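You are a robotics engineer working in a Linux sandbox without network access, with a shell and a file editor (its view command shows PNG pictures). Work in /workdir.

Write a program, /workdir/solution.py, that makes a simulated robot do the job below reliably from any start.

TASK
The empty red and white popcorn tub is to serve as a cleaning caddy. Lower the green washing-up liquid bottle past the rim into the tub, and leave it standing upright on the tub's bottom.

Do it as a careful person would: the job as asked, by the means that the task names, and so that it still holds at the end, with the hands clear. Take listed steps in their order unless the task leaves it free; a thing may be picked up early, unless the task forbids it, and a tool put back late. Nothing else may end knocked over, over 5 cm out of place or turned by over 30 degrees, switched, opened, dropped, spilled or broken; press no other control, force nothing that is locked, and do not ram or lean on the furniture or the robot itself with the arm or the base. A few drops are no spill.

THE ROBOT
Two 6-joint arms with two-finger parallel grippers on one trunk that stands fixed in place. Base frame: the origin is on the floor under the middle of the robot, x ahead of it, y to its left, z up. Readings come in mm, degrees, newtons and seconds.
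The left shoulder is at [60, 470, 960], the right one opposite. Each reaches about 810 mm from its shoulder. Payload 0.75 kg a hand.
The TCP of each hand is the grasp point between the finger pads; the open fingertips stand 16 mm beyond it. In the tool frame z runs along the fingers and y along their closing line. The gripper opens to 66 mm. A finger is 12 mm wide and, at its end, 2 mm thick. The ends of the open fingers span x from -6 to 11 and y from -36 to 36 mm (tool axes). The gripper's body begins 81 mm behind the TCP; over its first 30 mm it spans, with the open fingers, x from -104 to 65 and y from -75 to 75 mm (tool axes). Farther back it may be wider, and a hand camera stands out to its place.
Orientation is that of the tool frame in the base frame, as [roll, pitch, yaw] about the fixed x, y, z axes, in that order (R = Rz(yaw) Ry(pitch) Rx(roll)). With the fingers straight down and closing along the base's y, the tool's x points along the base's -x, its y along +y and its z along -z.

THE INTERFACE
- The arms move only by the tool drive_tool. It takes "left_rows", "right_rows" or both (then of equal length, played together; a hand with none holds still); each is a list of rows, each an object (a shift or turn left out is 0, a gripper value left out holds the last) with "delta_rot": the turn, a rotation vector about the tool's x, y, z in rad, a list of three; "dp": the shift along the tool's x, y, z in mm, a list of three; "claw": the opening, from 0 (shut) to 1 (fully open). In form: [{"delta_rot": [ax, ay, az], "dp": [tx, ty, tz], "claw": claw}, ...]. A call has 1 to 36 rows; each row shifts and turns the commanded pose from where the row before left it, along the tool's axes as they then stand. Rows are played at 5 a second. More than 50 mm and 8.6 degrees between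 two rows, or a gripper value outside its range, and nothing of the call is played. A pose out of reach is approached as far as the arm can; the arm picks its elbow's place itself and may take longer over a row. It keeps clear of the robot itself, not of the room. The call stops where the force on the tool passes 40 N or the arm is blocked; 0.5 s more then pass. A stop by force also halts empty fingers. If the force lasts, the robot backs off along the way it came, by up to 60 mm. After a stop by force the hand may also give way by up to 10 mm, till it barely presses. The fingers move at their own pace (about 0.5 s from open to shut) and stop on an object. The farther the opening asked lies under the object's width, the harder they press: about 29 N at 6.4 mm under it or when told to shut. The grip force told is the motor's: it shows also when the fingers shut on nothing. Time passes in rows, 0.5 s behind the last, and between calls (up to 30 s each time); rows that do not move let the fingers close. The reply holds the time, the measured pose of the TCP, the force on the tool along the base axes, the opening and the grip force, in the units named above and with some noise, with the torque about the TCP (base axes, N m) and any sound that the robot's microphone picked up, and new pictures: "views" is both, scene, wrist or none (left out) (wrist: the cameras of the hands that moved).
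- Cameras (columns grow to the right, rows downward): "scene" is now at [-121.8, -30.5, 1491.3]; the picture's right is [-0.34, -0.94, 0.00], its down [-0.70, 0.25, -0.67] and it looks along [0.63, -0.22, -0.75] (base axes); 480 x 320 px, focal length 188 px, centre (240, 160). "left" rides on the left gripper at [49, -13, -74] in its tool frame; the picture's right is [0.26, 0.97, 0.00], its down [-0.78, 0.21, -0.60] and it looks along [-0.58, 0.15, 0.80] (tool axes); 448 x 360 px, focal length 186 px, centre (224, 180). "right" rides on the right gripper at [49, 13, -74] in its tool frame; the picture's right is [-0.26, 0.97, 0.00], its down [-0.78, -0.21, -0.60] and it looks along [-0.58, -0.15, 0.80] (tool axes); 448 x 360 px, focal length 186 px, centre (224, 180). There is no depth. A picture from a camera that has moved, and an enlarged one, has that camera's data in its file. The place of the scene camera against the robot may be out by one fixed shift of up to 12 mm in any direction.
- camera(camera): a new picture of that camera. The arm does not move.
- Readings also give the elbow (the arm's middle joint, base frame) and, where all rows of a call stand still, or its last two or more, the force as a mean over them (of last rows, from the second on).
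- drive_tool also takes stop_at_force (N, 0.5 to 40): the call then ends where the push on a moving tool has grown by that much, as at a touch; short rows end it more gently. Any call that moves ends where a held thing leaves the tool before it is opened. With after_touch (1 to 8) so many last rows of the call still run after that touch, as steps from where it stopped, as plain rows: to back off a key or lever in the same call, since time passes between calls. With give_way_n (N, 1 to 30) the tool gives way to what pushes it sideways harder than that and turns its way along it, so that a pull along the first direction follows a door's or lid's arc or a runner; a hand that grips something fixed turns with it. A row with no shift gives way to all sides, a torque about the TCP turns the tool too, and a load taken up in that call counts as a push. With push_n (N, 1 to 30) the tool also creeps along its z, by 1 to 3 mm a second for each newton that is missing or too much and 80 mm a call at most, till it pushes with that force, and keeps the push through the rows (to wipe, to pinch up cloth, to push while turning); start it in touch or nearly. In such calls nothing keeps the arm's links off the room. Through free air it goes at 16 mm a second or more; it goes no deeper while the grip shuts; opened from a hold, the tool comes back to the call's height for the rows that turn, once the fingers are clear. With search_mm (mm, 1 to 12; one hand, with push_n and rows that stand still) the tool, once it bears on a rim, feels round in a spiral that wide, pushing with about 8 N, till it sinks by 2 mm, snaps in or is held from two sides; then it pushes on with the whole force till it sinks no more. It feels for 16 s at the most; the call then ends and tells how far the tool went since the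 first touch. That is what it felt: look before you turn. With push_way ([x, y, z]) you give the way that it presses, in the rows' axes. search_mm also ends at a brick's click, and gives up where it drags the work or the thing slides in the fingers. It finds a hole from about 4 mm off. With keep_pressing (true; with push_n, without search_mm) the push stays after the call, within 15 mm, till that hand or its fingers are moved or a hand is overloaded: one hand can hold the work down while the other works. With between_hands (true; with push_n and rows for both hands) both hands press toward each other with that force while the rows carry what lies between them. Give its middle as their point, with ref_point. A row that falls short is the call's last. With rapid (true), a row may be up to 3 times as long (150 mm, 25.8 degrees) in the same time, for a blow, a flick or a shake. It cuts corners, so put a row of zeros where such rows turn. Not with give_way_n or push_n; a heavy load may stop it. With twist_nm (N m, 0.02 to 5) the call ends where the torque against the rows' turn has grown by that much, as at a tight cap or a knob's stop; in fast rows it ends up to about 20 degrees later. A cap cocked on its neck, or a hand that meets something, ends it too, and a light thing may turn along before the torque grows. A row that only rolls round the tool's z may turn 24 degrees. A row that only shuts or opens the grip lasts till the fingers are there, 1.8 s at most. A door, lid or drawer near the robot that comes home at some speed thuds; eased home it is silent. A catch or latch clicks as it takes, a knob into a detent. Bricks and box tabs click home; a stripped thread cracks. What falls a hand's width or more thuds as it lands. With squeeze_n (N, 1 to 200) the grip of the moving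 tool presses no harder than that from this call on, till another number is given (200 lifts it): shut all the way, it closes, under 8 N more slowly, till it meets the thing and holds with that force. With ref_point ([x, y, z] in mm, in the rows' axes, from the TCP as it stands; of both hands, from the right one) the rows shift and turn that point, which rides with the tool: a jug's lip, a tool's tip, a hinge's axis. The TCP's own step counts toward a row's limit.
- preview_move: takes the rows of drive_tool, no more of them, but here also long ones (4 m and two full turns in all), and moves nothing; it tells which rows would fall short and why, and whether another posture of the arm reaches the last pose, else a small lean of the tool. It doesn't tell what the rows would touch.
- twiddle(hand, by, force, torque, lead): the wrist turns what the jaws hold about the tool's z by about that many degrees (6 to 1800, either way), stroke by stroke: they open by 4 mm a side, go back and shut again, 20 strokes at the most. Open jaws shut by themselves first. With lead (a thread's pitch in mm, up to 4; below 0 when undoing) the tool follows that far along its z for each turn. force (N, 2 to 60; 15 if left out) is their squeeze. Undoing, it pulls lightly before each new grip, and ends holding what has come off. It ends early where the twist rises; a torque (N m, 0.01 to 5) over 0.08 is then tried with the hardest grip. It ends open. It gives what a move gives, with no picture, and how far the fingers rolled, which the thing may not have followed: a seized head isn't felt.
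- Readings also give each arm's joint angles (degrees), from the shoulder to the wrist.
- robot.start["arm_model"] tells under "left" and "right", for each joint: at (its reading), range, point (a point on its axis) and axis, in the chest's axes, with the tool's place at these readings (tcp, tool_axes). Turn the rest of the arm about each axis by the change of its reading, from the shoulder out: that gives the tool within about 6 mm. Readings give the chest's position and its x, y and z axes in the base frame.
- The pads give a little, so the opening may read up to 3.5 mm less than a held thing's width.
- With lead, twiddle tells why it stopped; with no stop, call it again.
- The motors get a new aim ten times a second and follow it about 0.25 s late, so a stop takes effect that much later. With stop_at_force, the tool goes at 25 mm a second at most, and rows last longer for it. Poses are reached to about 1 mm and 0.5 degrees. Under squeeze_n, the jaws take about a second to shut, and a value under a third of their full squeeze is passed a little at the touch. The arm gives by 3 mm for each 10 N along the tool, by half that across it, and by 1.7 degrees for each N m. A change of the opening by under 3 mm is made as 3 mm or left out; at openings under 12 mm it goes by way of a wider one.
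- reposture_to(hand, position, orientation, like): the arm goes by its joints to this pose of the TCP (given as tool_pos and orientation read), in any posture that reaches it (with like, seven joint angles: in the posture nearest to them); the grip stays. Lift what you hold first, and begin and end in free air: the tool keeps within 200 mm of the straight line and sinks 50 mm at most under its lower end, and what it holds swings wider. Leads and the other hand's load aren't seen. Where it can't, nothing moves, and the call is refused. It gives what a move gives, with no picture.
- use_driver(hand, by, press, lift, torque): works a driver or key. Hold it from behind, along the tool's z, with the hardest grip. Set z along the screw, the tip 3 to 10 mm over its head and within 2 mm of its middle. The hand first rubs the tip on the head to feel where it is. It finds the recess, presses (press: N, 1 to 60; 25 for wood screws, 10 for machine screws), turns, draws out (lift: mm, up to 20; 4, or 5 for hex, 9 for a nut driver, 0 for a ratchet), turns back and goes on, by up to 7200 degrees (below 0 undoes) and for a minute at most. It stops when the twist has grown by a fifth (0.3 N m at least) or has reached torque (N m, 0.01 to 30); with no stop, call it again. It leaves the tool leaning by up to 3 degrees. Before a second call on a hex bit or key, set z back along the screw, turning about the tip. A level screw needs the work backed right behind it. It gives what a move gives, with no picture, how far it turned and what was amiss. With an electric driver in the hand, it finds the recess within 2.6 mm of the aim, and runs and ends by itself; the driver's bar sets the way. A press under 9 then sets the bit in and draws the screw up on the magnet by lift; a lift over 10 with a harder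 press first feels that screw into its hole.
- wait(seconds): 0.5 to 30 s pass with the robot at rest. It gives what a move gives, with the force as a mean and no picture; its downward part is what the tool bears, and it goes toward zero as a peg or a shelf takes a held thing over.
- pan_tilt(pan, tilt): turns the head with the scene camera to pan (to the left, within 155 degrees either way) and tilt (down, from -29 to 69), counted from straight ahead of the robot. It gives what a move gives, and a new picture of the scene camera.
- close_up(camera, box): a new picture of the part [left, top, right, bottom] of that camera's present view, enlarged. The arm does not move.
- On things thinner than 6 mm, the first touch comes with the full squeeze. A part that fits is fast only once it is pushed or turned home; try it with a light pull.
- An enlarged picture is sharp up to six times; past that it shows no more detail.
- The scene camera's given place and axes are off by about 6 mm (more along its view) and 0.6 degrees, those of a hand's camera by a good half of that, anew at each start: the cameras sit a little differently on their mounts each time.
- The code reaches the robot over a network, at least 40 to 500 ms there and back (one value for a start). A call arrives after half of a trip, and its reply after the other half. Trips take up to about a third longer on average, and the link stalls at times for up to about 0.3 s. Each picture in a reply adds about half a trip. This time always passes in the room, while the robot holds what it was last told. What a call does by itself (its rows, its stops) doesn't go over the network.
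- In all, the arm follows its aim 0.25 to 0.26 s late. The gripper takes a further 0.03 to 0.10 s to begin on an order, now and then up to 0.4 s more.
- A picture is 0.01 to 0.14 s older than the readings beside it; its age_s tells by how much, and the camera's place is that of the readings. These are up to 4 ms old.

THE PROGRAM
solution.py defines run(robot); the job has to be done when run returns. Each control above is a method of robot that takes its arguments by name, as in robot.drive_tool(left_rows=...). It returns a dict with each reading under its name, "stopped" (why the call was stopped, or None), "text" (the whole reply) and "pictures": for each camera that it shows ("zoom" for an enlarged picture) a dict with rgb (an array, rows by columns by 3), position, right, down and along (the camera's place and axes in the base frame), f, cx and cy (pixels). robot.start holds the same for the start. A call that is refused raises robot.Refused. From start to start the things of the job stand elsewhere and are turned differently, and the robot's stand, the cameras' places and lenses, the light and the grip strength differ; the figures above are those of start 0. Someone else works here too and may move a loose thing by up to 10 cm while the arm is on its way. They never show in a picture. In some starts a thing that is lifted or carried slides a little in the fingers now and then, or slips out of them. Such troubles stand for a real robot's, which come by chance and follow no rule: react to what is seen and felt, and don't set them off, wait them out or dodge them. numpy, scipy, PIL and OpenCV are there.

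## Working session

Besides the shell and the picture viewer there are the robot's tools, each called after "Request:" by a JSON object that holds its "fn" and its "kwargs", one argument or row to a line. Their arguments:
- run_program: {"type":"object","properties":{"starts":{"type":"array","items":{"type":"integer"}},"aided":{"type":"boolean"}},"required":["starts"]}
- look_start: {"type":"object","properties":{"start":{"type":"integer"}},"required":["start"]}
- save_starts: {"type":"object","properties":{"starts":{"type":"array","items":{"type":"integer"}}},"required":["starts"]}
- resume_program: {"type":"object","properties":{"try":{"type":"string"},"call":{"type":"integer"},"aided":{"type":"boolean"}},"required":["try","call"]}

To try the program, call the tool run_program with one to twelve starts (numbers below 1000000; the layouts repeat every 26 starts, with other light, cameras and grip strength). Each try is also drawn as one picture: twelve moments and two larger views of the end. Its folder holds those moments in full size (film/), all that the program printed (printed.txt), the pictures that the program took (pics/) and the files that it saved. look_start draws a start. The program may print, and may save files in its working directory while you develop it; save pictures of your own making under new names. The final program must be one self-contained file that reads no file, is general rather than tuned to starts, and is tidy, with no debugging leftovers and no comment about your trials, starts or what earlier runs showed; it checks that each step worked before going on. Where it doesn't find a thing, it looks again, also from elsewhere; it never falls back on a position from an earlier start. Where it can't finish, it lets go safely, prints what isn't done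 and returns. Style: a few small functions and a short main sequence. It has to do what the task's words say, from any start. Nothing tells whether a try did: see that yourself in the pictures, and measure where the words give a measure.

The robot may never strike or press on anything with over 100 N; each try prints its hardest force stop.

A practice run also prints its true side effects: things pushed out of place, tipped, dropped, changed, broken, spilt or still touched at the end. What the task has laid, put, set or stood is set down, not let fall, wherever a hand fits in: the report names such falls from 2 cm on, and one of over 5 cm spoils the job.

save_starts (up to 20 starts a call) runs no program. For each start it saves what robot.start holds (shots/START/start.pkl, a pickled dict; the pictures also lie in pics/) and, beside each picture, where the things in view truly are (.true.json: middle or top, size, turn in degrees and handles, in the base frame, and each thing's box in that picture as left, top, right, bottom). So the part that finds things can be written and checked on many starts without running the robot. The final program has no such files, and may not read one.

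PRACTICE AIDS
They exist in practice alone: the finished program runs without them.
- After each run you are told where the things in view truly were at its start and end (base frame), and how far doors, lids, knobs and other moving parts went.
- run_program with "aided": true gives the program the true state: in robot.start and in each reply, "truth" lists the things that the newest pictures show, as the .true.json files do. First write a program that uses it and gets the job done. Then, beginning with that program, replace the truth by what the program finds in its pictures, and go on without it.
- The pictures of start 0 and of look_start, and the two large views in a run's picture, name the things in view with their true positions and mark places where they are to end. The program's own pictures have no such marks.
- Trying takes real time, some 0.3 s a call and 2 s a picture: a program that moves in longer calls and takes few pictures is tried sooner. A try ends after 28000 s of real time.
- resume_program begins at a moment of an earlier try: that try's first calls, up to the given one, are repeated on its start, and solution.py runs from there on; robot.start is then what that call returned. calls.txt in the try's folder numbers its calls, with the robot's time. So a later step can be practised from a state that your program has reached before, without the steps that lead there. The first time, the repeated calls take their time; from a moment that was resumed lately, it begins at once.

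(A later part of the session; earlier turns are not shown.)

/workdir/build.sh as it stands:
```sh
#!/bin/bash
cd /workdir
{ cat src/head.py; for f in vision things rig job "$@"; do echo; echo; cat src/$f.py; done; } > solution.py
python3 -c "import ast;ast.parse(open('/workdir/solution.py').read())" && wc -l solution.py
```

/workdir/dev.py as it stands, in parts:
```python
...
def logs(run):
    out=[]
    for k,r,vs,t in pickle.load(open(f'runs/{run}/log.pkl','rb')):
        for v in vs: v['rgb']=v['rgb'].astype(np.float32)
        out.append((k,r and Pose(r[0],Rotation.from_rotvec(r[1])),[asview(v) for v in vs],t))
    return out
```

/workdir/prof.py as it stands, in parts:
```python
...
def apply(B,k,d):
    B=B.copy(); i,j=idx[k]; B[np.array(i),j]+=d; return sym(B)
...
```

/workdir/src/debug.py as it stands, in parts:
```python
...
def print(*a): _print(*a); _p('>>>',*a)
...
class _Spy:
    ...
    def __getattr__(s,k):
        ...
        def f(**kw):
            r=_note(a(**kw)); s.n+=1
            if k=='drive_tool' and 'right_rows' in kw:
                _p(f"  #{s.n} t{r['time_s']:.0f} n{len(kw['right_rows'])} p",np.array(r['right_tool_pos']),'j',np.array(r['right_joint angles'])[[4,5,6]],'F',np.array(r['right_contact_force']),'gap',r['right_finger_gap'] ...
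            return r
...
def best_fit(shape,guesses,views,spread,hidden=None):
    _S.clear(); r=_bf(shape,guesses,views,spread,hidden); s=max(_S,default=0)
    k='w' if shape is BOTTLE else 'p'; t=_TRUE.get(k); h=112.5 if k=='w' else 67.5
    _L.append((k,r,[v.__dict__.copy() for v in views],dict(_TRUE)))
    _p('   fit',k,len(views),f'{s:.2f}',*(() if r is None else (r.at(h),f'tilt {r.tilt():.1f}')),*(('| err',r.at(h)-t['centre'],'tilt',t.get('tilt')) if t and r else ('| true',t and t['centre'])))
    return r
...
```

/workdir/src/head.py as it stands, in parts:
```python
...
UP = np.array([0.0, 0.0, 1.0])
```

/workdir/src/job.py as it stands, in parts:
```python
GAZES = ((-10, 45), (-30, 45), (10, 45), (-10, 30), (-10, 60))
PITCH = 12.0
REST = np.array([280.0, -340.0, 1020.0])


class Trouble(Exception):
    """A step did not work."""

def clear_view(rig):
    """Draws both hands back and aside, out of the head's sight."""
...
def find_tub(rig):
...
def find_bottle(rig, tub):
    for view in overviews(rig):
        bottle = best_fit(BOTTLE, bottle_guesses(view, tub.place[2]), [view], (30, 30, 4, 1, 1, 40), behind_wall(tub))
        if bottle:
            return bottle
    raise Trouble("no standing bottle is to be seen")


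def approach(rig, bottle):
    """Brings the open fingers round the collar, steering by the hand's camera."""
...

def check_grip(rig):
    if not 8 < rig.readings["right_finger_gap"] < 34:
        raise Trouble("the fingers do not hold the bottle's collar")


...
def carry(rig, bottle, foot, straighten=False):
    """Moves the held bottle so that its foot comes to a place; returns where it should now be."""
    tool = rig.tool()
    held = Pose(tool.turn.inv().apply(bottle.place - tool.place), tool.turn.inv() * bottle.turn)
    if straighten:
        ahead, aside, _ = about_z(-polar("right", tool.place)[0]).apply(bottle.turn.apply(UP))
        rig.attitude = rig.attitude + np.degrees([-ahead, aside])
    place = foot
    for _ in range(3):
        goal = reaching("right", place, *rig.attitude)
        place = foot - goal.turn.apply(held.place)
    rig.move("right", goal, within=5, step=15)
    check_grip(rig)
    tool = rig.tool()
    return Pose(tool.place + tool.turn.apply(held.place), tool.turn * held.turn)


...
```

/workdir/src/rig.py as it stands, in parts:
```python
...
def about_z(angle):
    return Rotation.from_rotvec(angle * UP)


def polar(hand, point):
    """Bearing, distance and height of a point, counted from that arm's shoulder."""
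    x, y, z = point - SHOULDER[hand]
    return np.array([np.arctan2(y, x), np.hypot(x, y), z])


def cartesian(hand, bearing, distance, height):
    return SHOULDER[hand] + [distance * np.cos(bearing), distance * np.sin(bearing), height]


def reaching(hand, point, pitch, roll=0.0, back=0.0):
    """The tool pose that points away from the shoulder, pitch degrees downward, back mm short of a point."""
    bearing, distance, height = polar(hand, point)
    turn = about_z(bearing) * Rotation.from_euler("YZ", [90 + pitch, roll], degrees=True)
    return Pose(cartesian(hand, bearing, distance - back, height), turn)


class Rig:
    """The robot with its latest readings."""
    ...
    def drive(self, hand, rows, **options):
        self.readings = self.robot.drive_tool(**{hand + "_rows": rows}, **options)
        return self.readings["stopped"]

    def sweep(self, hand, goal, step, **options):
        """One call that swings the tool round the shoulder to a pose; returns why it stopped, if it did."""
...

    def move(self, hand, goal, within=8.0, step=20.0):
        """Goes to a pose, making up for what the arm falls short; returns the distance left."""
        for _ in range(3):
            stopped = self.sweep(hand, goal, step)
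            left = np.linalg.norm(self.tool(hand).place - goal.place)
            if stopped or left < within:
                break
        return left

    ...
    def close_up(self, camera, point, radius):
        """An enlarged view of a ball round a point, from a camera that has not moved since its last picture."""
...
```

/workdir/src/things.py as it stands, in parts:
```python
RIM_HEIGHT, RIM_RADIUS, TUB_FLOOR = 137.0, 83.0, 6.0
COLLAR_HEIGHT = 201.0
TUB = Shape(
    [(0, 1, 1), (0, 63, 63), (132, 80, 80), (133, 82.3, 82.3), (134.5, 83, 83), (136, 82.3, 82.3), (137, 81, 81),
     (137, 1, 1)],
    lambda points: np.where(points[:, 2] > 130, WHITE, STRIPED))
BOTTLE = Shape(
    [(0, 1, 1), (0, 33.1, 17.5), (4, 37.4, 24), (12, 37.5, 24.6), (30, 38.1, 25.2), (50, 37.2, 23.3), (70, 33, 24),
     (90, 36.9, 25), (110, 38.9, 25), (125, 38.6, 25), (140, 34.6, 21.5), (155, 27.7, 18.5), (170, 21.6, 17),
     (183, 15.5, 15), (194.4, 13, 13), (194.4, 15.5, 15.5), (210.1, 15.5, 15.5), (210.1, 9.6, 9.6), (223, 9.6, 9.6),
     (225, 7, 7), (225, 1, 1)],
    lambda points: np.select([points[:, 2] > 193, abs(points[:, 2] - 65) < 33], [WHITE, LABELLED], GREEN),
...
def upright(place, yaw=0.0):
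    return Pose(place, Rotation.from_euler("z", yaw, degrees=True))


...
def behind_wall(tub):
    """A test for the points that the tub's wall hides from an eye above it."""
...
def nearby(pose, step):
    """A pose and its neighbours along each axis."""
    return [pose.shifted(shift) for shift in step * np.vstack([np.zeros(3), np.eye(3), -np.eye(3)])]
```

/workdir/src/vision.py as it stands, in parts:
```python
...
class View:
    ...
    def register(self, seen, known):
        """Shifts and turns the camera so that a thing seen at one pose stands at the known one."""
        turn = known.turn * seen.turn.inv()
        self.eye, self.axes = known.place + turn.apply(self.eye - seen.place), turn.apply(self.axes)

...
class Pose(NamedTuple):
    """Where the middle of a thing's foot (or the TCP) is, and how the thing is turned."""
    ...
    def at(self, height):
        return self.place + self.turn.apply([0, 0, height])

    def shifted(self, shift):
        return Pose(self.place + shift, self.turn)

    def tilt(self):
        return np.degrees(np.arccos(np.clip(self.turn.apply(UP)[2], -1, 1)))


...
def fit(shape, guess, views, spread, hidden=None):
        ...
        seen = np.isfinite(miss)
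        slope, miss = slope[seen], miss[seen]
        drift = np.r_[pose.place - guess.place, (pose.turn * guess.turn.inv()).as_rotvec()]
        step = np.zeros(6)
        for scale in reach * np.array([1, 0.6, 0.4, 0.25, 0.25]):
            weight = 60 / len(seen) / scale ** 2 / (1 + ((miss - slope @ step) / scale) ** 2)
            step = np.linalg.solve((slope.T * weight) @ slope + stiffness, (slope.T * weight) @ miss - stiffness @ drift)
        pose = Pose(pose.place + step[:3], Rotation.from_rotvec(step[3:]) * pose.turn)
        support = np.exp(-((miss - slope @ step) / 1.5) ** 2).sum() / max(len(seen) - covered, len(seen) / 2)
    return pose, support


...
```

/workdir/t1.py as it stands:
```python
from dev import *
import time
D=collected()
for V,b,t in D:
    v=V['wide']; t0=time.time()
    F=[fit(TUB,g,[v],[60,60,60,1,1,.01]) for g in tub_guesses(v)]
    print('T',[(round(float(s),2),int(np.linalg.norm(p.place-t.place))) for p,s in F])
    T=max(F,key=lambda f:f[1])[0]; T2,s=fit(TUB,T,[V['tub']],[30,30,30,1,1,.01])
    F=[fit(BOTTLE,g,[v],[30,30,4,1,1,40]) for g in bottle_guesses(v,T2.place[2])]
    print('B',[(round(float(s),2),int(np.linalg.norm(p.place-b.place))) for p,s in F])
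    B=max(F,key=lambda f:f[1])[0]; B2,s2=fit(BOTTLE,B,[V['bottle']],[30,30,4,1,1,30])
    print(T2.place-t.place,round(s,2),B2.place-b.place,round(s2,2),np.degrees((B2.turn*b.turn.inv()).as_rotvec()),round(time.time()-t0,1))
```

```bash
cd /workdir && python3 - <<'E'
s=open('src/vision.py').read()
s=s.replace("np.exp(-((miss - slope @ step) / 1.5) ** 2)","np.exp(-((miss - slope @ step) / 2.2) ** 2)")
open('src/vision.py','w').write(s)
s=open('src/job.py').read()
a=s.index("def check_grip(")
s=s[:a]+'''def holds(rig, width=NOZZLE_GAP):
    return width < rig.readings["right_finger_gap"] < 36


def grasp(rig, bottle):
    bottle = approach(rig, bottle)
    rig.drive("right", [{"claw": 0}])
    if not holds(rig, COLLAR_GAP):
        raise Trouble("the fingers did not close on the bottle's collar")
    rig.attitude = np.array([PITCH, 0.0])
    return upright(bottle.at(COLLAR_HEIGHT) - COLLAR_HEIGHT * UP, bottle.turn.as_euler("zyx", degrees=True)[0])


def measure(rig, tub, bottle):
    """The tub and the bottle over or in it, seen together from the head and the left hand."""
    middle = (tub.place + bottle.at(225)) / 2
    front = rig.close_up("scene", middle, 220)
    moved = best_fit(TUB, [tub], [front], (30, 30, 2, 0.3, 0.3, 0.01))
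    tub = upright(moved.place) if moved else find_tub(rig)
    side = rig.close_up("left", middle, 240)
    seen = best_fit(TUB, nearby(tub, 20), [side], (30, 30, 30, 3, 3, 0.01))
    if seen:
        side.register(seen, tub)
    views = [front, side] if seen else [front]
    bottle = best_fit(BOTTLE, nearby(bottle, 20), views, (30, 30, 20, 5, 5, 10), behind_wall(tub))
    if not bottle:
        raise Trouble("the bottle is not to be seen at the tub")
    return tub, bottle


def carry(rig, bottle, foot, straighten=False, tries=1):
    """Moves the held bottle so that its foot comes to a place; returns where it should now be."""
    tool = rig.tool()
    held = Pose(tool.turn.inv().apply(bottle.place - tool.place), tool.turn.inv() * bottle.turn)
    if straighten:
        ahead, aside, _ = about_z(-polar("right", tool.place)[0]).apply(bottle.turn.apply(UP))
        rig.attitude = rig.attitude + np.degrees([-ahead, aside])
    place = foot
    for _ in range(3):
        goal = reaching("right", place, *rig.attitude)
        place = foot - goal.turn.apply(held.place)
    rig.move("right", goal, within=8, step=15, tries=tries)
    if not holds(rig):
        raise Trouble("the bottle slipped out of the fingers")
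    tool = rig.tool()
    return Pose(tool.place + tool.turn.apply(held.place), tool.turn * held.turn)


def bring_over(rig, tub, bottle):
    """Lifts the bottle above the rim and swings it to the near side of the tub."""
    bottle = carry(rig, bottle, bottle.at(CARRY_HEIGHT), tries=3)
    if not holds(rig, COLLAR_GAP):
        raise Trouble("the bottle slid down in the fingers")
    bearing, distance, _ = polar("right", tub.place)
    height = polar("right", bottle.place)[2]
    return carry(rig, bottle, cartesian("right", bearing, min(distance - 25, LIFTING_REACH), height))


def lower(rig, tub, bottle):
    """Takes the bottle down to just above the tub's bottom, centring it on the way."""
    for step in range(12):
        tub, bottle = measure(rig, tub, bottle)
        offset = (bottle.place - tub.place) * [1, 1, 0]
        miss, height = np.linalg.norm(offset), bottle.place[2] - tub.place[2]
        if miss < 14 and height < 35:
            return tub, bottle
        reach = polar("right", bottle.place)[1]
        if reach > max(LIFTING_REACH + 20, polar("right", tub.place)[1] + 25):
            raise Trouble("the bottle is beyond the tub")
        if miss < 20:
            foot = tub.at(max(height - 55, 22))
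        elif miss < 45:
            foot = tub.at(min(height, max(height - 55, RIM_HEIGHT + 20)))
        elif height > RIM_HEIGHT + 15:
            foot = tub.at(CARRY_HEIGHT) + 0.15 * offset
        else:
            foot = tub.at(CARRY_HEIGHT) + offset
        bottle = carry(rig, bottle, foot, straighten=bottle.tilt() > (5 if step else 2))
    raise Trouble("the bottle does not come to the middle of the tub")


def touch_down(rig, drop):
    """Sinks till the bottle bears on something, about drop mm below; tells whether it did."""
    return bool(rig.sweep("right", rig.tool().shifted(-(drop + 20) * UP), step=2, stop_at_force=8))


def set_down(rig, tub, bottle):
    for _ in range(3):
        before = rig.tool().place
        touched = touch_down(rig, bottle.place[2] - tub.at(TUB_FLOOR)[2])
        tub, bottle = measure(rig, tub, bottle.shifted(rig.tool().place - before))
        if touched and bottle.place[2] < tub.at(TUB_FLOOR + 5)[2]:
            return tub, bottle
    raise Trouble("the bottle does not come to rest on the tub's bottom")


def put_back(rig, origin):
    """Sets the bottle down where it was taken from or, if it is below the rim already, where it is."""
    if rig.tool().place[2] > origin.place[2] + RIM_HEIGHT:
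        _, distance, height = polar("right", rig.tool().place)
        aside = cartesian("right", polar("right", origin.place)[0], distance, height)
        rig.sweep("right", reaching("right", aside, *rig.attitude), step=15)
        rig.move("right", origin.shifted(50 * UP), step=10)
    touch_down(rig, rig.tool().place[2] - origin.place[2])


def withdraw(rig):
    """Opens the hand and takes it up and back to its resting place."""
    rig.drive("right", [{"claw": 1}, {}])
    rig.move("right", reaching("right", rig.tool().place + 85 * UP, PITCH + 5, back=50), within=15, step=10)
    rig.move("right", reaching("right", REST, 60), within=25, step=30)


def transfer(rig, tub, bottle):
    """Takes the bottle and stands it in the tub; whatever happens, the hand ends empty and clear."""
    try:
        bottle = grasp(rig, bottle)
        origin = rig.tool()
        try:
            return set_down(rig, *lower(rig, tub, bring_over(rig, tub, bottle)))
        except Trouble:
            if holds(rig):
                put_back(rig, origin)
            raise
    finally:
        withdraw(rig)


def stands_in(tub, bottle):
    offset = bottle.place - tub.at(TUB_FLOOR)
    return np.linalg.norm(offset[:2]) < 35 and abs(offset[2]) < 8 and bottle.tilt() < 6


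def run(robot):
    rig = Rig(robot)
    clear_view(rig)
    for _ in range(ATTEMPTS):
        try:
            tub = find_tub(rig)
            bottle = find_bottle(rig, tub)
            if not stands_in(tub, bottle):
                tub, bottle = transfer(rig, tub, bottle)
            if stands_in(*measure(rig, tub, bottle)):
                print("Done: the bottle stands upright in the tub.")
                return
            print("Setback: the bottle does not stand upright in the tub.")
        except Trouble as trouble:
            print(f"Setback: {trouble}.")
    print("Not done: the bottle does not stand upright in the tub.")
'''
s=s.replace("PITCH = 12.0\n","PITCH = 12.0\nATTEMPTS = 6\nCARRY_HEIGHT = RIM_HEIGHT + 35\nLIFTING_REACH = 625.0\nCOLLAR_GAP, NOZZLE_GAP = 21.0, 8.0\n")
open('src/job.py','w').write(s)
s=open('src/rig.py').read()
s=s.replace("def move(self, hand, goal, within=8.0, step=20.0):","def move(self, hand, goal, within=8.0, step=20.0, tries=3):").replace("for _ in range(3):\n            stopped","for _ in range(tries):\n            stopped")
open('src/rig.py','w').write(s)
s=open('src/debug.py').read()
s=s.replace("[[4,5,6]]","[[1,4,5]]").replace("""'gap',r['right_finger_gap'],r['stopped'] or '')""","""'gap',r['right_finger_gap'],r['right_grip_force'],(r['stopped'] or '')[:75])""")
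open('src/debug.py','w').write(s)
E
./build.sh debug; python3 t1.py | cut -c1-170 | grep -v '^\['
```

```text
601 solution.py
T [(0.77, 14), (0.76, 13), (0.0, 2388), (0.0, 3041)]
B [(0.82, 10), (0.83, 10), (0.83, 10), (0.82, 11), (0.82, 11), (0.82, 11)]
T [(0.76, 9), (0.75, 9), (0.0, 1272), (0.0, 1674)]
B [(0.84, 9), (0.83, 9), (0.83, 9), (0.81, 9), (0.82, 9), (0.83, 9), (0.11, 367), (0.1, 366), (0.1, 363), (0.18, 358), (0.11, 350), (0.16, 360)]
T [(0.79, 13), (0.8, 13), (0.07, 1245), (0.07, 1602), (0.06, 1058), (0.08, 1401), (0.12, 2523), (0.17, 3203)]
B [(0.64, 16), (0.65, 16), (0.65, 15), (0.63, 15), (0.66, 16), (0.65, 15), (0.11, 326), (0.09, 322), (0.09, 349), (0.15, 316), (0.15, 315), (0.12, 330), (0.08, 212), (0.0
T [(0.75, 23), (0.76, 23), (0.08, 1060), (0.06, 1384), (0.04, 1208), (0.09, 1560)]
B [(0.7, 24), (0.69, 24), (0.69, 24), (0.71, 24), (0.71, 24), (0.69, 24), (0.12, 341), (0.08, 331), (0.12, 342), (0.15, 327), (0.11, 320), (0.1, 336)]
T [(0.75, 19), (0.75, 20), (0.0, 1034), (0.16, 1415), (0.15, 2944), (0.06, 3700)]
B [(0.65, 17), (0.64, 17), (0.65, 17), (0.65, 17), (0.65, 17), (0.61, 17), (0.17, 258), (0.12, 255), (0.1, 258), (0.14, 261), (0.14, 253), (0.06, 245), (0.13, 288), (0.06
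T [(0.79, 20), (0.78, 20), (0.0, 1496), (0.14, 1943), (0.1, 1500), (0.04, 1948), (0.0, 4993), (0.0, 6179)]
B [(0.78, 18), (0.78, 18), (0.8, 18), (0.78, 19), (0.78, 18), (0.79, 18), (0.09, 356), (0.1, 358), (0.11, 363), (0.16, 358), (0.16, 357), (0.17, 362)]
T [(0.75, 4), (0.75, 4), (0.05, 895), (0.09, 1171), (0.0, 4173), (0.0, 5184), (0.0, 2139), (0.05, 2723)]
B [(0.74, 6), (0.74, 6), (0.74, 6), (0.75, 6), (0.74, 6), (0.75, 6), (0.09, 338), (0.07, 339), (0.08, 346), (0.13, 332), (0.15, 332), (0.15, 331)]
```

Request:
{"fn": "run_program", "kwargs": {
  "starts": [2,6,7,12,26,27,29,30,31,34,36,55],
  "aided": true
}}

```text
start 2: the program ran to its end; ended at 53 s after 54 calls; force stops 0; side effects: none; picture: runs/016_start2/film.png
truly, at the start (base frame, mm): washing-up liquid middle [552.0, -138.0, 809.0], turned 172.0 degrees; maraca middle [584.0, -464.0, 999.0], turned -81.0 degrees; lamp pull chain middle [618.0, 235.0, 954.0], slid to -0.0 (shut 0.0, open 20.0); popcorn tub middle [550.0, 34.0, 765.0], turned -97.0 degrees; table lamp shade middle [622.0, 269.0, 1117.0], turned to -0.0 degrees (shut 0.0, open 360.0); table lamp middle [622.0, 253.0, 935.0], turned -90.0 degrees; maraca middle [662.0, -567.0, 999.0], turned -88.0 degrees; colouring book middle [632.0, -457.0, 1288.0], turned -90.0 degrees; colouring book cover middle [632.0, -457.0, 1293.0], turned to -0.0 degrees (shut 0.0, open 175.0)
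truly, at the end (base frame, mm): washing-up liquid middle [546.0, 39.0, 816.0], turned -178.0 degrees; maraca middle [584.0, -464.0, 999.0], turned -81.0 degrees; lamp pull chain middle [618.0, 235.0, 954.0], slid to -0.0 (shut 0.0, open 20.0); table lamp shade middle [622.0, 269.0, 1117.0], turned to -0.0 degrees (shut 0.0, open 360.0); table lamp middle [622.0, 253.0, 935.0], turned -90.0 degrees; maraca middle [662.0, -567.0, 999.0], turned -88.0 degrees; popcorn tub middle [550.0, 34.0, 765.0], turned -97.0 degrees; ceramic cactus ornament middle [585.0, -421.0, 710.0], turned -90.0 degrees; drinking straw middle [571.0, -561.0, 763.0], turned -90.0 degrees
truly, parts that move: lamp pull chain slides from 0 (shut) to 20 (open) mm: -0 at the start, -0 to -0 on the way, -0 at the end; table lamp shade turns from 0 (shut) to 360 (open) degrees: -0 at the start, -0 to -0 on the way, -0 at the end; colouring book cover turns from 0 (shut) to 175 (open) degrees: -0 at the start, -0 to -0 on the way, -0 at the end; top chest drawer slides from 0 (shut) to 190 (open) mm: 0 at the start, 0 to 0 on the way, 0 at the end
Done: the bottle stands upright in the tub.

start 6: the program ran to its end; ended at 58 s after 48 calls; force stops 0; side effects: none; picture: runs/016_start6/film.png
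truly, at the start (base frame, mm): washing-up liquid middle [551.0, -204.0, 809.0], turned 177.0 degrees; maraca middle [584.0, -514.0, 999.0], turned -81.0 degrees; lamp pull chain middle [618.0, 185.0, 954.0], slid to -0.0 (shut 0.0, open 20.0); popcorn tub middle [563.0, 2.0, 765.0], turned -88.0 degrees; table lamp shade middle [622.0, 219.0, 1117.0], turned to -0.0 degrees (shut 0.0, open 360.0); table lamp middle [622.0, 203.0, 935.0], turned -90.0 degrees; ceramic cactus ornament middle [585.0, -471.0, 710.0], turned -90.0 degrees
truly, at the end (base frame, mm): washing-up liquid middle [567.0, 3.0, 816.0], turned -169.0 degrees; maraca middle [584.0, -514.0, 999.0], turned -81.0 degrees; lamp pull chain middle [618.0, 185.0, 954.0], slid to -0.0 (shut 0.0, open 20.0); table lamp shade middle [622.0, 219.0, 1117.0], turned to -0.0 degrees (shut 0.0, open 360.0); table lamp middle [622.0, 203.0, 935.0], turned -90.0 degrees; popcorn tub middle [563.0, 2.0, 765.0], turned -88.0 degrees; maraca middle [662.0, -617.0, 999.0], turned -88.0 degrees
truly, parts that move: lamp pull chain slides from 0 (shut) to 20 (open) mm: -0 at the start, -0 to -0 on the way, -0 at the end; table lamp shade turns from 0 (shut) to 360 (open) degrees: -0 at the start, -0 to -0 on the way, -0 at the end; colouring book cover turns from 0 (shut) to 175 (open) degrees: -0 at the start, -0 to -0 on the way, -0 at the end; top chest drawer slides from 0 (shut) to 190 (open) mm: 0 at the start, 0 to 0 on the way, 0 at the end
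Done: the bottle stands upright in the tub.

start 7: the program ran to its end; ended at 66 s after 49 calls; force stops 0; side effects: none; picture: runs/016_start7/film.png
truly, at the start (base frame, mm): washing-up liquid middle [419.0, -141.0, 809.0], turned -2.0 degrees; popcorn tub top [467.0, 19.0, 703.0], turned 4.0 degrees; lamp pull chain middle [518.0, 185.0, 954.0], slid to -0.0 (shut 0.0, open 20.0); table lamp shade middle [522.0, 220.0, 1117.0], turned to -0.0 degrees (shut 0.0, open 360.0); maraca middle [484.0, -514.0, 999.0], turned -81.0 degrees; table lamp middle [522.0, 203.0, 935.0], turned -90.0 degrees; popcorn tub middle [467.0, 19.0, 765.0], turned 4.0 degrees; maraca middle [562.0, -617.0, 999.0], turned -88.0 degrees; ceramic cactus ornament middle [485.0, -471.0, 710.0], turned -90.0 degrees; colouring book middle [532.0, -507.0, 1288.0], turned -90.0 degrees; colouring book cover middle [532.0, -507.0, 1293.0], turned to -0.0 degrees (shut 0.0, open 175.0)
truly, at the end (base frame, mm): washing-up liquid middle [463.0, 23.0, 815.0], turned 7.0 degrees; maraca middle [484.0, -514.0, 999.0], turned -81.0 degrees; lamp pull chain middle [518.0, 185.0, 954.0], slid to -0.0 (shut 0.0, open 20.0); table lamp shade middle [522.0, 220.0, 1117.0], turned to -0.0 degrees (shut 0.0, open 360.0); table lamp middle [522.0, 203.0, 935.0], turned -90.0 degrees; maraca middle [562.0, -617.0, 999.0], turned -88.0 degrees; popcorn tub middle [467.0, 19.0, 765.0], turned 4.0 degrees; colouring book middle [532.0, -507.0, 1288.0], turned -90.0 degrees; ceramic cactus ornament middle [485.0, -471.0, 710.0], turned -90.0 degrees; colouring book cover middle [532.0, -507.0, 1293.0], turned to -0.0 degrees (shut 0.0, open 175.0); tall glass middle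 [462.0, -610.0, 750.0], turned -90.0 degrees
truly, parts that move: lamp pull chain slides from 0 (shut) to 20 (open) mm: -0 at the start, -0 to -0 on the way, -0 at the end; table lamp shade turns from 0 (shut) to 360 (open) degrees: -0 at the start, -0 to -0 on the way, -0 at the end; colouring book cover turns from 0 (shut) to 175 (open) degrees: -0 at the start, -0 to -0 on the way, -0 at the end; top chest drawer slides from 0 (shut) to 190 (open) mm: 0 at the start, 0 to 0 on the way, 0 at the end
Done: the bottle stands upright in the tub.

start 12: the program ran to its end; ended at 105 s after 81 calls; force stops 0; side effects: none; picture: runs/016_start12/film.png
truly, at the start (base frame, mm): washing-up liquid middle [578.0, -175.0, 810.0], turned -106.0 degrees; lamp pull chain middle [568.0, 235.0, 954.0], slid to -0.0 (shut 0.0, open 20.0); maraca middle [534.0, -464.0, 999.0], turned -81.0 degrees; table lamp middle [572.0, 253.0, 935.0], turned -90.0 degrees; table lamp shade middle [572.0, 269.0, 1117.0], turned to -0.0 degrees (shut 0.0, open 360.0); popcorn tub middle [540.0, 10.0, 765.0], turned 4.0 degrees; maraca middle [612.0, -567.0, 999.0], turned -88.0 degrees; top chest drawer middle [522.0, 88.0, 563.0], slid to 0.0 (shut 0.0, open 190.0); ceramic cactus ornament middle [535.0, -421.0, 710.0], turned -90.0 degrees; colouring book middle [582.0, -457.0, 1288.0], turned -90.0 degrees; colouring book cover middle [582.0, -457.0, 1293.0], turned to -0.0 degrees (shut 0.0, open 175.0)
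truly, at the end (base frame, mm): washing-up liquid middle [541.0, 11.0, 816.0], turned -97.0 degrees; maraca middle [534.0, -464.0, 999.0], turned -81.0 degrees; table lamp shade middle [572.0, 269.0, 1117.0], turned to -0.0 degrees (shut 0.0, open 360.0); table lamp middle [572.0, 253.0, 935.0], turned -90.0 degrees; maraca middle [612.0, -567.0, 999.0], turned -88.0 degrees; colouring book middle [582.0, -457.0, 1288.0], turned -90.0 degrees; colouring book cover middle [582.0, -457.0, 1293.0], turned to -0.0 degrees (shut 0.0, open 175.0); ceramic cactus ornament middle [535.0, -421.0, 710.0], turned -90.0 degrees; popcorn tub middle [540.0, 10.0, 765.0], turned 4.0 degrees; drinking straw middle [521.0, -561.0, 763.0], turned -90.0 degrees; tall glass middle [512.0, -560.0, 750.0], turned -90.0 degrees
truly, parts that move: lamp pull chain slides from 0 (shut) to 20 (open) mm: -0 at the start, -0 to -0 on the way, -0 at the end; table lamp shade turns from 0 (shut) to 360 (open) degrees: -0 at the start, -0 to -0 on the way, -0 at the end; top chest drawer slides from 0 (shut) to 190 (open) mm: 0 at the start, 0 to 0 on the way, 0 at the end; colouring book cover turns from 0 (shut) to 175 (open) degrees: -0 at the start, -0 to -0 on the way, -0 at the end; picture book cover turns from 0 (shut) to 175 (open) degrees: -0 at the start, -0 to -0 on the way, -0 at the end
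Setback: the bottle slipped out of the fingers.
Done: the bottle stands upright in the tub.

start 26: the program ran to its end; ended at 47 s after 48 calls; force stops 0; side effects: none; picture: runs/016_start26/film.png
truly, at the start (base frame, mm): washing-up liquid middle [446.0, -256.0, 809.0], turned -140.0 degrees; popcorn tub top [505.0, -72.0, 703.0], turned -175.0 degrees; lamp pull chain middle [518.0, 135.0, 954.0], slid to -0.0 (shut 0.0, open 20.0); maraca middle [484.0, -564.0, 999.0], turned -81.0 degrees; table lamp shade middle [522.0, 169.0, 1117.0], turned to -0.0 degrees (shut 0.0, open 360.0); table lamp middle [522.0, 153.0, 935.0], turned -90.0 degrees; popcorn tub middle [505.0, -72.0, 765.0], turned -175.0 degrees; maraca middle [562.0, -667.0, 999.0], turned -88.0 degrees; colouring book middle [532.0, -557.0, 1288.0], turned -90.0 degrees; ceramic cactus ornament middle [485.0, -521.0, 710.0], turned -90.0 degrees; colouring book cover middle [532.0, -557.0, 1293.0], turned to -0.0 degrees (shut 0.0, open 175.0)
truly, at the end (base frame, mm): washing-up liquid middle [508.0, -72.0, 815.0], turned -127.0 degrees; maraca middle [484.0, -564.0, 999.0], turned -81.0 degrees; table lamp shade middle [522.0, 169.0, 1117.0], turned to -0.0 degrees (shut 0.0, open 360.0); table lamp middle [522.0, 153.0, 935.0], turned -90.0 degrees; maraca middle [562.0, -667.0, 999.0], turned -88.0 degrees; ceramic cactus ornament middle [485.0, -521.0, 710.0], turned -90.0 degrees; colouring book middle [532.0, -557.0, 1288.0], turned -90.0 degrees; colouring book cover middle [532.0, -557.0, 1293.0], turned to -0.0 degrees (shut 0.0, open 175.0); popcorn tub middle [505.0, -72.0, 765.0], turned -175.0 degrees
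truly, parts that move: lamp pull chain slides from 0 (shut) to 20 (open) mm: -0 at the start, -0 to -0 on the way, -0 at the end; table lamp shade turns from 0 (shut) to 360 (open) degrees: -0 at the start, -0 to -0 on the way, -0 at the end; colouring book cover turns from 0 (shut) to 175 (open) degrees: -0 at the start, -0 to -0 on the way, -0 at the end; top chest drawer slides from 0 (shut) to 190 (open) mm: 0 at the start, 0 to 0 on the way, 0 at the end
Done: the bottle stands upright in the tub.

start 27: the program ran to its end; ended at 48 s after 46 calls; force stops 0; side effects: none; picture: runs/016_start27/film.png
truly, at the start (base frame, mm): washing-up liquid middle [506.0, -257.0, 809.0], turned -83.0 degrees; maraca middle [534.0, -564.0, 999.0], turned -81.0 degrees; lamp pull chain middle [568.0, 135.0, 954.0], slid to -0.0 (shut 0.0, open 20.0); table lamp shade middle [572.0, 169.0, 1117.0], turned to -0.0 degrees (shut 0.0, open 360.0); popcorn tub middle [519.0, -71.0, 765.0], turned 72.0 degrees; ceramic cactus ornament middle [535.0, -521.0, 710.0], turned -90.0 degrees; table lamp middle [572.0, 153.0, 935.0], turned -90.0 degrees; maraca middle [612.0, -667.0, 999.0], turned -88.0 degrees
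truly, at the end (base frame, mm): washing-up liquid middle [515.0, -65.0, 816.0], turned -68.0 degrees; maraca middle [534.0, -564.0, 999.0], turned -81.0 degrees; table lamp shade middle [572.0, 169.0, 1117.0], turned to -0.0 degrees (shut 0.0, open 360.0); table lamp middle [572.0, 153.0, 935.0], turned -90.0 degrees; maraca middle [612.0, -667.0, 999.0], turned -88.0 degrees; ceramic cactus ornament middle [535.0, -521.0, 710.0], turned -90.0 degrees
truly, parts that move: lamp pull chain slides from 0 (shut) to 20 (open) mm: -0 at the start, -0 to -0 on the way, -0 at the end; table lamp shade turns from 0 (shut) to 360 (open) degrees: -0 at the start, -0 to -0 on the way, -0 at the end; colouring book cover turns from 0 (shut) to 175 (open) degrees: -0 at the start, -0 to -0 on the way, -0 at the end; top chest drawer slides from 0 (shut) to 190 (open) mm: 0 at the start, 0 to 0 on the way, 0 at the end
Done: the bottle stands upright in the tub.

start 29: the program ran to its end; ended at 84 s after 75 calls; force stops 0; side effects: none; picture: runs/016_start29/film.png
truly, at the start (base frame, mm): washing-up liquid middle [568.0, -143.0, 809.0], turned -85.0 degrees; lamp pull chain middle [568.0, 235.0, 954.0], slid to -0.0 (shut 0.0, open 20.0); table lamp shade middle [572.0, 270.0, 1117.0], turned to -0.0 degrees (shut 0.0, open 360.0); table lamp middle [572.0, 253.0, 935.0], turned -90.0 degrees; popcorn tub middle [528.0, 50.0, 765.0], turned 5.0 degrees; maraca middle [612.0, -567.0, 999.0], turned -88.0 degrees; tall glass middle [512.0, -560.0, 750.0], turned -90.0 degrees; maraca middle [534.0, -464.0, 999.0], turned -81.0 degrees; potted cactus middle [682.0, -592.0, 1034.0], turned -90.0 degrees; top chest drawer middle [522.0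, 88.0, 563.0], slid to 0.0 (shut 0.0, open 190.0)
truly, at the end (base frame, mm): washing-up liquid middle [534.0, 48.0, 816.0], turned -73.0 degrees; maraca middle [534.0, -464.0, 999.0], turned -81.0 degrees; table lamp shade middle [572.0, 270.0, 1117.0], turned to -0.0 degrees (shut 0.0, open 360.0); table lamp middle [572.0, 253.0, 935.0], turned -90.0 degrees; maraca middle [612.0, -567.0, 999.0], turned -88.0 degrees; popcorn tub middle [528.0, 50.0, 765.0], turned 5.0 degrees; colouring book middle [582.0, -457.0, 1288.0], turned -90.0 degrees; ceramic cactus ornament middle [535.0, -421.0, 710.0], turned -90.0 degrees; colouring book cover middle [582.0, -457.0, 1293.0], turned to -0.0 degrees (shut 0.0, open 175.0); drinking straw middle [521.0, -561.0, 763.0], turned -90.0 degrees; tall glass middle [512.0, -560.0, 750.0], turned -90.0 degrees
truly, parts that move: lamp pull chain slides from 0 (shut) to 20 (open) mm: -0 at the start, -0 to -0 on the way, -0 at the end; table lamp shade turns from 0 (shut) to 360 (open) degrees: -0 at the start, -0 to -0 on the way, -0 at the end; top chest drawer slides from 0 (shut) to 190 (open) mm: 0 at the start, 0 to 0 on the way, 0 at the end; colouring book cover turns from 0 (shut) to 175 (open) degrees: -0 at the start, -0 to -0 on the way, -0 at the end
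Setback: the bottle slipped out of the fingers.
Done: the bottle stands upright in the tub.

start 30: the program ran to its end; ended at 60 s after 49 calls; force stops 0; side effects: none; picture: runs/016_start30/film.png
truly, at the start (base frame, mm): washing-up liquid middle [511.0, -129.0, 809.0], turned 179.0 degrees; lamp pull chain middle [568.0, 235.0, 954.0], slid to -0.0 (shut 0.0, open 20.0); popcorn tub middle [523.0, 35.0, 765.0], turned -66.0 degrees; table lamp middle [572.0, 253.0, 935.0], turned -90.0 degrees; maraca middle [534.0, -464.0, 999.0], turned -81.0 degrees; table lamp shade middle [572.0, 269.0, 1117.0], turned to -0.0 degrees (shut 0.0, open 360.0); top chest drawer middle [522.0, 88.0, 563.0], slid to 0.0 (shut 0.0, open 190.0); maraca middle [612.0, -567.0, 999.0], turned -88.0 degrees; ceramic cactus ornament middle [535.0, -421.0, 710.0], turned -90.0 degrees; colouring book middle [582.0, -457.0, 1288.0], turned -90.0 degrees; colouring book cover middle [582.0, -457.0, 1293.0], turned to -0.0 degrees (shut 0.0, open 175.0)
truly, at the end (base frame, mm): washing-up liquid middle [517.0, 41.0, 815.0], turned -170.0 degrees; maraca middle [534.0, -464.0, 999.0], turned -81.0 degrees; table lamp shade middle [572.0, 269.0, 1117.0], turned to -0.0 degrees (shut 0.0, open 360.0); table lamp middle [572.0, 253.0, 935.0], turned -90.0 degrees; maraca middle [612.0, -567.0, 999.0], turned -88.0 degrees; popcorn tub middle [523.0, 35.0, 765.0], turned -66.0 degrees; colouring book middle [582.0, -457.0, 1288.0], turned -90.0 degrees; colouring book cover middle [582.0, -457.0, 1293.0], turned to -0.0 degrees (shut 0.0, open 175.0); ceramic cactus ornament middle [535.0, -421.0, 710.0], turned -90.0 degrees; drinking straw middle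 [521.0, -561.0, 763.0], turned -90.0 degrees; tall glass middle [512.0, -560.0, 750.0], turned -90.0 degrees
truly, parts that move: lamp pull chain slides from 0 (shut) to 20 (open) mm: -0 at the start, -0 to -0 on the way, -0 at the end; table lamp shade turns from 0 (shut) to 360 (open) degrees: -0 at the start, -0 to -0 on the way, -0 at the end; top chest drawer slides from 0 (shut) to 190 (open) mm: 0 at the start, 0 to 0 on the way, 0 at the end; colouring book cover turns from 0 (shut) to 175 (open) degrees: -0 at the start, -0 to -0 on the way, -0 at the end
Done: the bottle stands upright in the tub.

start 31: the program ran to its end; ended at 49 s after 48 calls; force stops 0; side effects: none; picture: runs/016_start31/film.png
truly, at the start (base frame, mm): washing-up liquid middle [485.0, -173.0, 809.0], turned 31.0 degrees; lamp pull chain middle [568.0, 235.0, 954.0], slid to -0.0 (shut 0.0, open 20.0); maraca middle [534.0, -464.0, 999.0], turned -81.0 degrees; popcorn tub middle [535.0, 47.0, 765.0], turned -156.0 degrees; table lamp shade middle [572.0, 270.0, 1117.0], turned to -0.0 degrees (shut 0.0, open 360.0); table lamp middle [572.0, 253.0, 935.0], turned -90.0 degrees; colouring book middle [582.0, -457.0, 1288.0], turned -90.0 degrees; colouring book cover middle [582.0, -457.0, 1293.0], turned to -0.0 degrees (shut 0.0, open 175.0); ceramic cactus ornament middle [535.0, -421.0, 710.0], turned -90.0 degrees; top chest drawer middle [522.0, 88.0, 563.0], slid to 0.0 (shut 0.0, open 190.0)
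truly, at the end (base frame, mm): washing-up liquid middle [537.0, 51.0, 815.0], turned 43.0 degrees; maraca middle [534.0, -464.0, 999.0], turned -81.0 degrees; table lamp shade middle [572.0, 270.0, 1117.0], turned to -0.0 degrees (shut 0.0, open 360.0); table lamp middle [572.0, 253.0, 935.0], turned -90.0 degrees; maraca middle [612.0, -567.0, 999.0], turned -88.0 degrees; popcorn tub middle [535.0, 47.0, 765.0], turned -156.0 degrees; colouring book middle [582.0, -457.0, 1288.0], turned -90.0 degrees; colouring book cover middle [582.0, -457.0, 1293.0], turned to -0.0 degrees (shut 0.0, open 175.0); ceramic cactus ornament middle [535.0, -421.0, 710.0], turned -90.0 degrees; drinking straw middle [521.0, -561.0, 763.0], turned -90.0 degrees; tall glass middle [512.0, -560.0, 750.0], turned -90.0 degrees
truly, parts that move: lamp pull chain slides from 0 (shut) to 20 (open) mm: -0 at the start, -0 to -0 on the way, -0 at the end; table lamp shade turns from 0 (shut) to 360 (open) degrees: -0 at the start, -0 to -0 on the way, -0 at the end; colouring book cover turns from 0 (shut) to 175 (open) degrees: -0 at the start, -0 to -0 on the way, -0 at the end; top chest drawer slides from 0 (shut) to 190 (open) mm: 0 at the start, 0 to 0 on the way, 0 at the end
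Done: the bottle stands upright in the tub.

start 34: the program ran to its end; ended at 47 s after 46 calls; force stops 0; side effects: none; picture: runs/016_start34/film.png
truly, at the start (base frame, mm): washing-up liquid middle [564.0, -203.0, 809.0], turned -116.0 degrees; lamp pull chain middle [568.0, 185.0, 954.0], slid to -0.0 (shut 0.0, open 20.0); table lamp shade middle [572.0, 219.0, 1117.0], turned to -0.0 degrees (shut 0.0, open 360.0); maraca middle [534.0, -514.0, 999.0], turned -81.0 degrees; table lamp middle [572.0, 203.0, 935.0], turned -90.0 degrees; popcorn tub middle [513.0, -16.0, 765.0], turned -66.0 degrees; ceramic cactus ornament middle [535.0, -471.0, 710.0], turned -90.0 degrees; maraca middle [612.0, -617.0, 999.0], turned -88.0 degrees
truly, at the end (base frame, mm): washing-up liquid middle [506.0, -16.0, 815.0], turned -100.0 degrees; maraca middle [534.0, -514.0, 999.0], turned -81.0 degrees; table lamp shade middle [572.0, 219.0, 1117.0], turned to -0.0 degrees (shut 0.0, open 360.0); table lamp middle [572.0, 203.0, 935.0], turned -90.0 degrees; maraca middle [612.0, -617.0, 999.0], turned -88.0 degrees; popcorn tub middle [513.0, -16.0, 765.0], turned -66.0 degrees; ceramic cactus ornament middle [535.0, -471.0, 710.0], turned -90.0 degrees; colouring book middle [582.0, -507.0, 1288.0], turned -90.0 degrees; colouring book cover middle [582.0, -507.0, 1293.0], turned to -0.0 degrees (shut 0.0, open 175.0); drinking straw middle [521.0, -611.0, 763.0], turned -90.0 degrees
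truly, parts that move: lamp pull chain slides from 0 (shut) to 20 (open) mm: -0 at the start, -0 to -0 on the way, -0 at the end; table lamp shade turns from 0 (shut) to 360 (open) degrees: -0 at the start, -0 to -0 on the way, -0 at the end; colouring book cover turns from 0 (shut) to 175 (open) degrees: -0 at the start, -0 to -0 on the way, -0 at the end; top chest drawer slides from 0 (shut) to 190 (open) mm: 0 at the start, 0 to 0 on the way, 0 at the end
Done: the bottle stands upright in the tub.

start 36: the program ran to its end; ended at 99 s after 92 calls; force stops 0; side effects: none; picture: runs/016_start36/film.png
truly, at the start (base frame, mm): washing-up liquid middle [552.0, -190.0, 809.0], turned -26.0 degrees; maraca middle [534.0, -514.0, 999.0], turned -81.0 degrees; lamp pull chain middle [568.0, 185.0, 954.0], slid to -0.0 (shut 0.0, open 20.0); table lamp shade middle [572.0, 219.0, 1117.0], turned to -0.0 degrees (shut 0.0, open 360.0); ceramic cactus ornament middle [535.0, -471.0, 710.0], turned -90.0 degrees; popcorn tub middle [520.0, 6.0, 765.0], turned 172.0 degrees; maraca middle [612.0, -617.0, 999.0], turned -88.0 degrees; table lamp middle [572.0, 203.0, 935.0], turned -90.0 degrees; tall glass middle [512.0, -610.0, 750.0], turned -90.0 degrees; picture frame middle [647.0, -605.0, 740.0], turned -114.0 degrees; potted cactus middle [682.0, -642.0, 1034.0], turned -90.0 degrees; colouring book middle [582.0, -507.0, 1288.0], turned -90.0 degrees; colouring book cover middle [582.0, -507.0, 1293.0], turned to -0.0 degrees (shut 0.0, open 175.0)
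truly, at the end (base frame, mm): washing-up liquid middle [512.0, 15.0, 815.0], turned -11.0 degrees; maraca middle [534.0, -514.0, 999.0], turned -81.0 degrees; lamp pull chain middle [568.0, 185.0, 954.0], slid to -0.0 (shut 0.0, open 20.0); table lamp shade middle [572.0, 219.0, 1117.0], turned to -0.0 degrees (shut 0.0, open 360.0); table lamp middle [572.0, 203.0, 935.0], turned -90.0 degrees; maraca middle [612.0, -617.0, 999.0], turned -88.0 degrees; popcorn tub middle [520.0, 6.0, 765.0], turned 172.0 degrees; colouring book middle [582.0, -507.0, 1288.0], turned -90.0 degrees; colouring book cover middle [582.0, -507.0, 1293.0], turned to -0.0 degrees (shut 0.0, open 175.0); ceramic cactus ornament middle [535.0, -471.0, 710.0], turned -90.0 degrees
truly, parts that move: lamp pull chain slides from 0 (shut) to 20 (open) mm: -0 at the start, -0 to -0 on the way, -0 at the end; table lamp shade turns from 0 (shut) to 360 (open) degrees: -0 at the start, -0 to -0 on the way, -0 at the end; colouring book cover turns from 0 (shut) to 175 (open) degrees: -0 at the start, -0 to -0 on the way, -0 at the end; top chest drawer slides from 0 (shut) to 190 (open) mm: 0 at the start, 0 to 0 on the way, 0 at the end
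Setback: the bottle slipped out of the fingers.
Setback: the bottle slipped out of the fingers.
Done: the bottle stands upright in the tub.

start 55: the program ran to its end; ended at 77 s after 52 calls; force stops 0; side effects: none; picture: runs/016_start55/film.png
truly, at the start (base frame, mm): washing-up liquid middle [568.0, -143.0, 809.0], turned -85.0 degrees; maraca middle [534.0, -464.0, 999.0], turned -81.0 degrees; lamp pull chain middle [568.0, 235.0, 954.0], slid to -0.0 (shut 0.0, open 20.0); popcorn tub middle [528.0, 50.0, 765.0], turned 5.0 degrees; table lamp middle [572.0, 253.0, 935.0], turned -90.0 degrees; table lamp shade middle [572.0, 270.0, 1117.0], turned to -0.0 degrees (shut 0.0, open 360.0); ceramic cactus ornament middle [535.0, -421.0, 710.0], turned -90.0 degrees; maraca middle [612.0, -567.0, 999.0], turned -88.0 degrees; tall glass middle [512.0, -560.0, 750.0], turned -90.0 degrees; picture frame middle [648.0, -554.0, 740.0], turned -114.0 degrees; potted cactus middle [682.0, -592.0, 1034.0], turned -90.0 degrees; colouring book middle [582.0, -457.0, 1288.0], turned -90.0 degrees; colouring book cover middle [582.0, -457.0, 1293.0], turned to -0.0 degrees (shut 0.0, open 175.0); top chest drawer middle [522.0, 88.0, 563.0], slid to 0.0 (shut 0.0, open 190.0)
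truly, at the end (base frame, mm): washing-up liquid middle [531.0, 54.0, 815.0], turned -70.0 degrees; maraca middle [534.0, -464.0, 999.0], turned -81.0 degrees; table lamp shade middle [572.0, 270.0, 1117.0], turned to -0.0 degrees (shut 0.0, open 360.0); table lamp middle [572.0, 253.0, 935.0], turned -90.0 degrees; maraca middle [612.0, -567.0, 999.0], turned -88.0 degrees; popcorn tub middle [528.0, 50.0, 765.0], turned 5.0 degrees; colouring book middle [582.0, -457.0, 1288.0], turned -90.0 degrees; ceramic cactus ornament middle [535.0, -421.0, 710.0], turned -90.0 degrees; colouring book cover middle [582.0, -457.0, 1293.0], turned to -0.0 degrees (shut 0.0, open 175.0); drinking straw middle [521.0, -561.0, 763.0], turned -90.0 degrees; tall glass middle [512.0, -560.0, 750.0], turned -90.0 degrees
truly, parts that move: lamp pull chain slides from 0 (shut) to 20 (open) mm: -0 at the start, -0 to -0 on the way, -0 at the end; table lamp shade turns from 0 (shut) to 360 (open) degrees: -0 at the start, -0 to -0 on the way, -0 at the end; colouring book cover turns from 0 (shut) to 175 (open) degrees: -0 at the start, -0 to -0 on the way, -0 at the end; top chest drawer slides from 0 (shut) to 190 (open) mm: 0 at the start, 0 to 0 on the way, 0 at the end
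Done: the bottle stands upright in the tub.
```

```bash
cd /workdir && cat > g1.py <<'E'
from dev import *
import re,sys
from scipy.spatial.transform import Rotation as R
for d in sorted(sum([glob.glob(f'runs/{p}_*') for p in sys.argv[1:]],[])):
    run=os.path.basename(d); L=logs(run)
    G=[(p,vs[0]) for i,(k,p,vs,t) in enumerate(L) if k=='w' and p and len(vs)==1 and vs[0].eye[2]<1200 and L[i+1][0]=='p']
    txt=open(d+'/debug.txt').read().split('\n'); seqs=[]; cur=None
    for l in txt:
        m=re.search(r'p \[(.*?)\].*gap ([\d.]+) ?([\d.]*)',l)
        if not m: continue
        g=float(m.group(2))
        if g<60:
            if cur is None: cur=[]; seqs.append(cur); z0=float(m.group(1).split()[2])
            if not cur or cur[-1][0]!=g: cur.append((g,m.group(3),int(float(m.group(1).split()[2])-z0)))
        else: cur=None
    # tool axes from camera axes
    A=np.array([[-0.26,0.97,0],[-0.78,-0.21,-0.60],[-0.58,-0.15,0.80]])
    for (p,v),s in zip(G,seqs):
        Rt=v.axes.T@A; tcp=v.eye-Rt@[49,13,-74]
        print(run,'collar in tool',Rt.T@(p.at(201)-tcp),'yaw %.0f'%((np.degrees(np.arctan2(*(Rt.T@p.turn.apply([1,0,0]))[[1,2]]))+90)%180-90),'axis',np.degrees(Rt.T@p.turn.apply(UP))[1:],s)
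E
python3 g1.py 010 011 016
```

```text
Traceback (most recent call last):
  File "/workdir/g1.py", line 7, in <module>
    txt=open(d+'/debug.txt').read().split('\n'); seqs=[]; cur=None
        ~~~~^^^^^^^^^^^^^^^^
FileNotFoundError: [Errno 2] No such file or directory: 'runs/010_start0/debug.txt'
```

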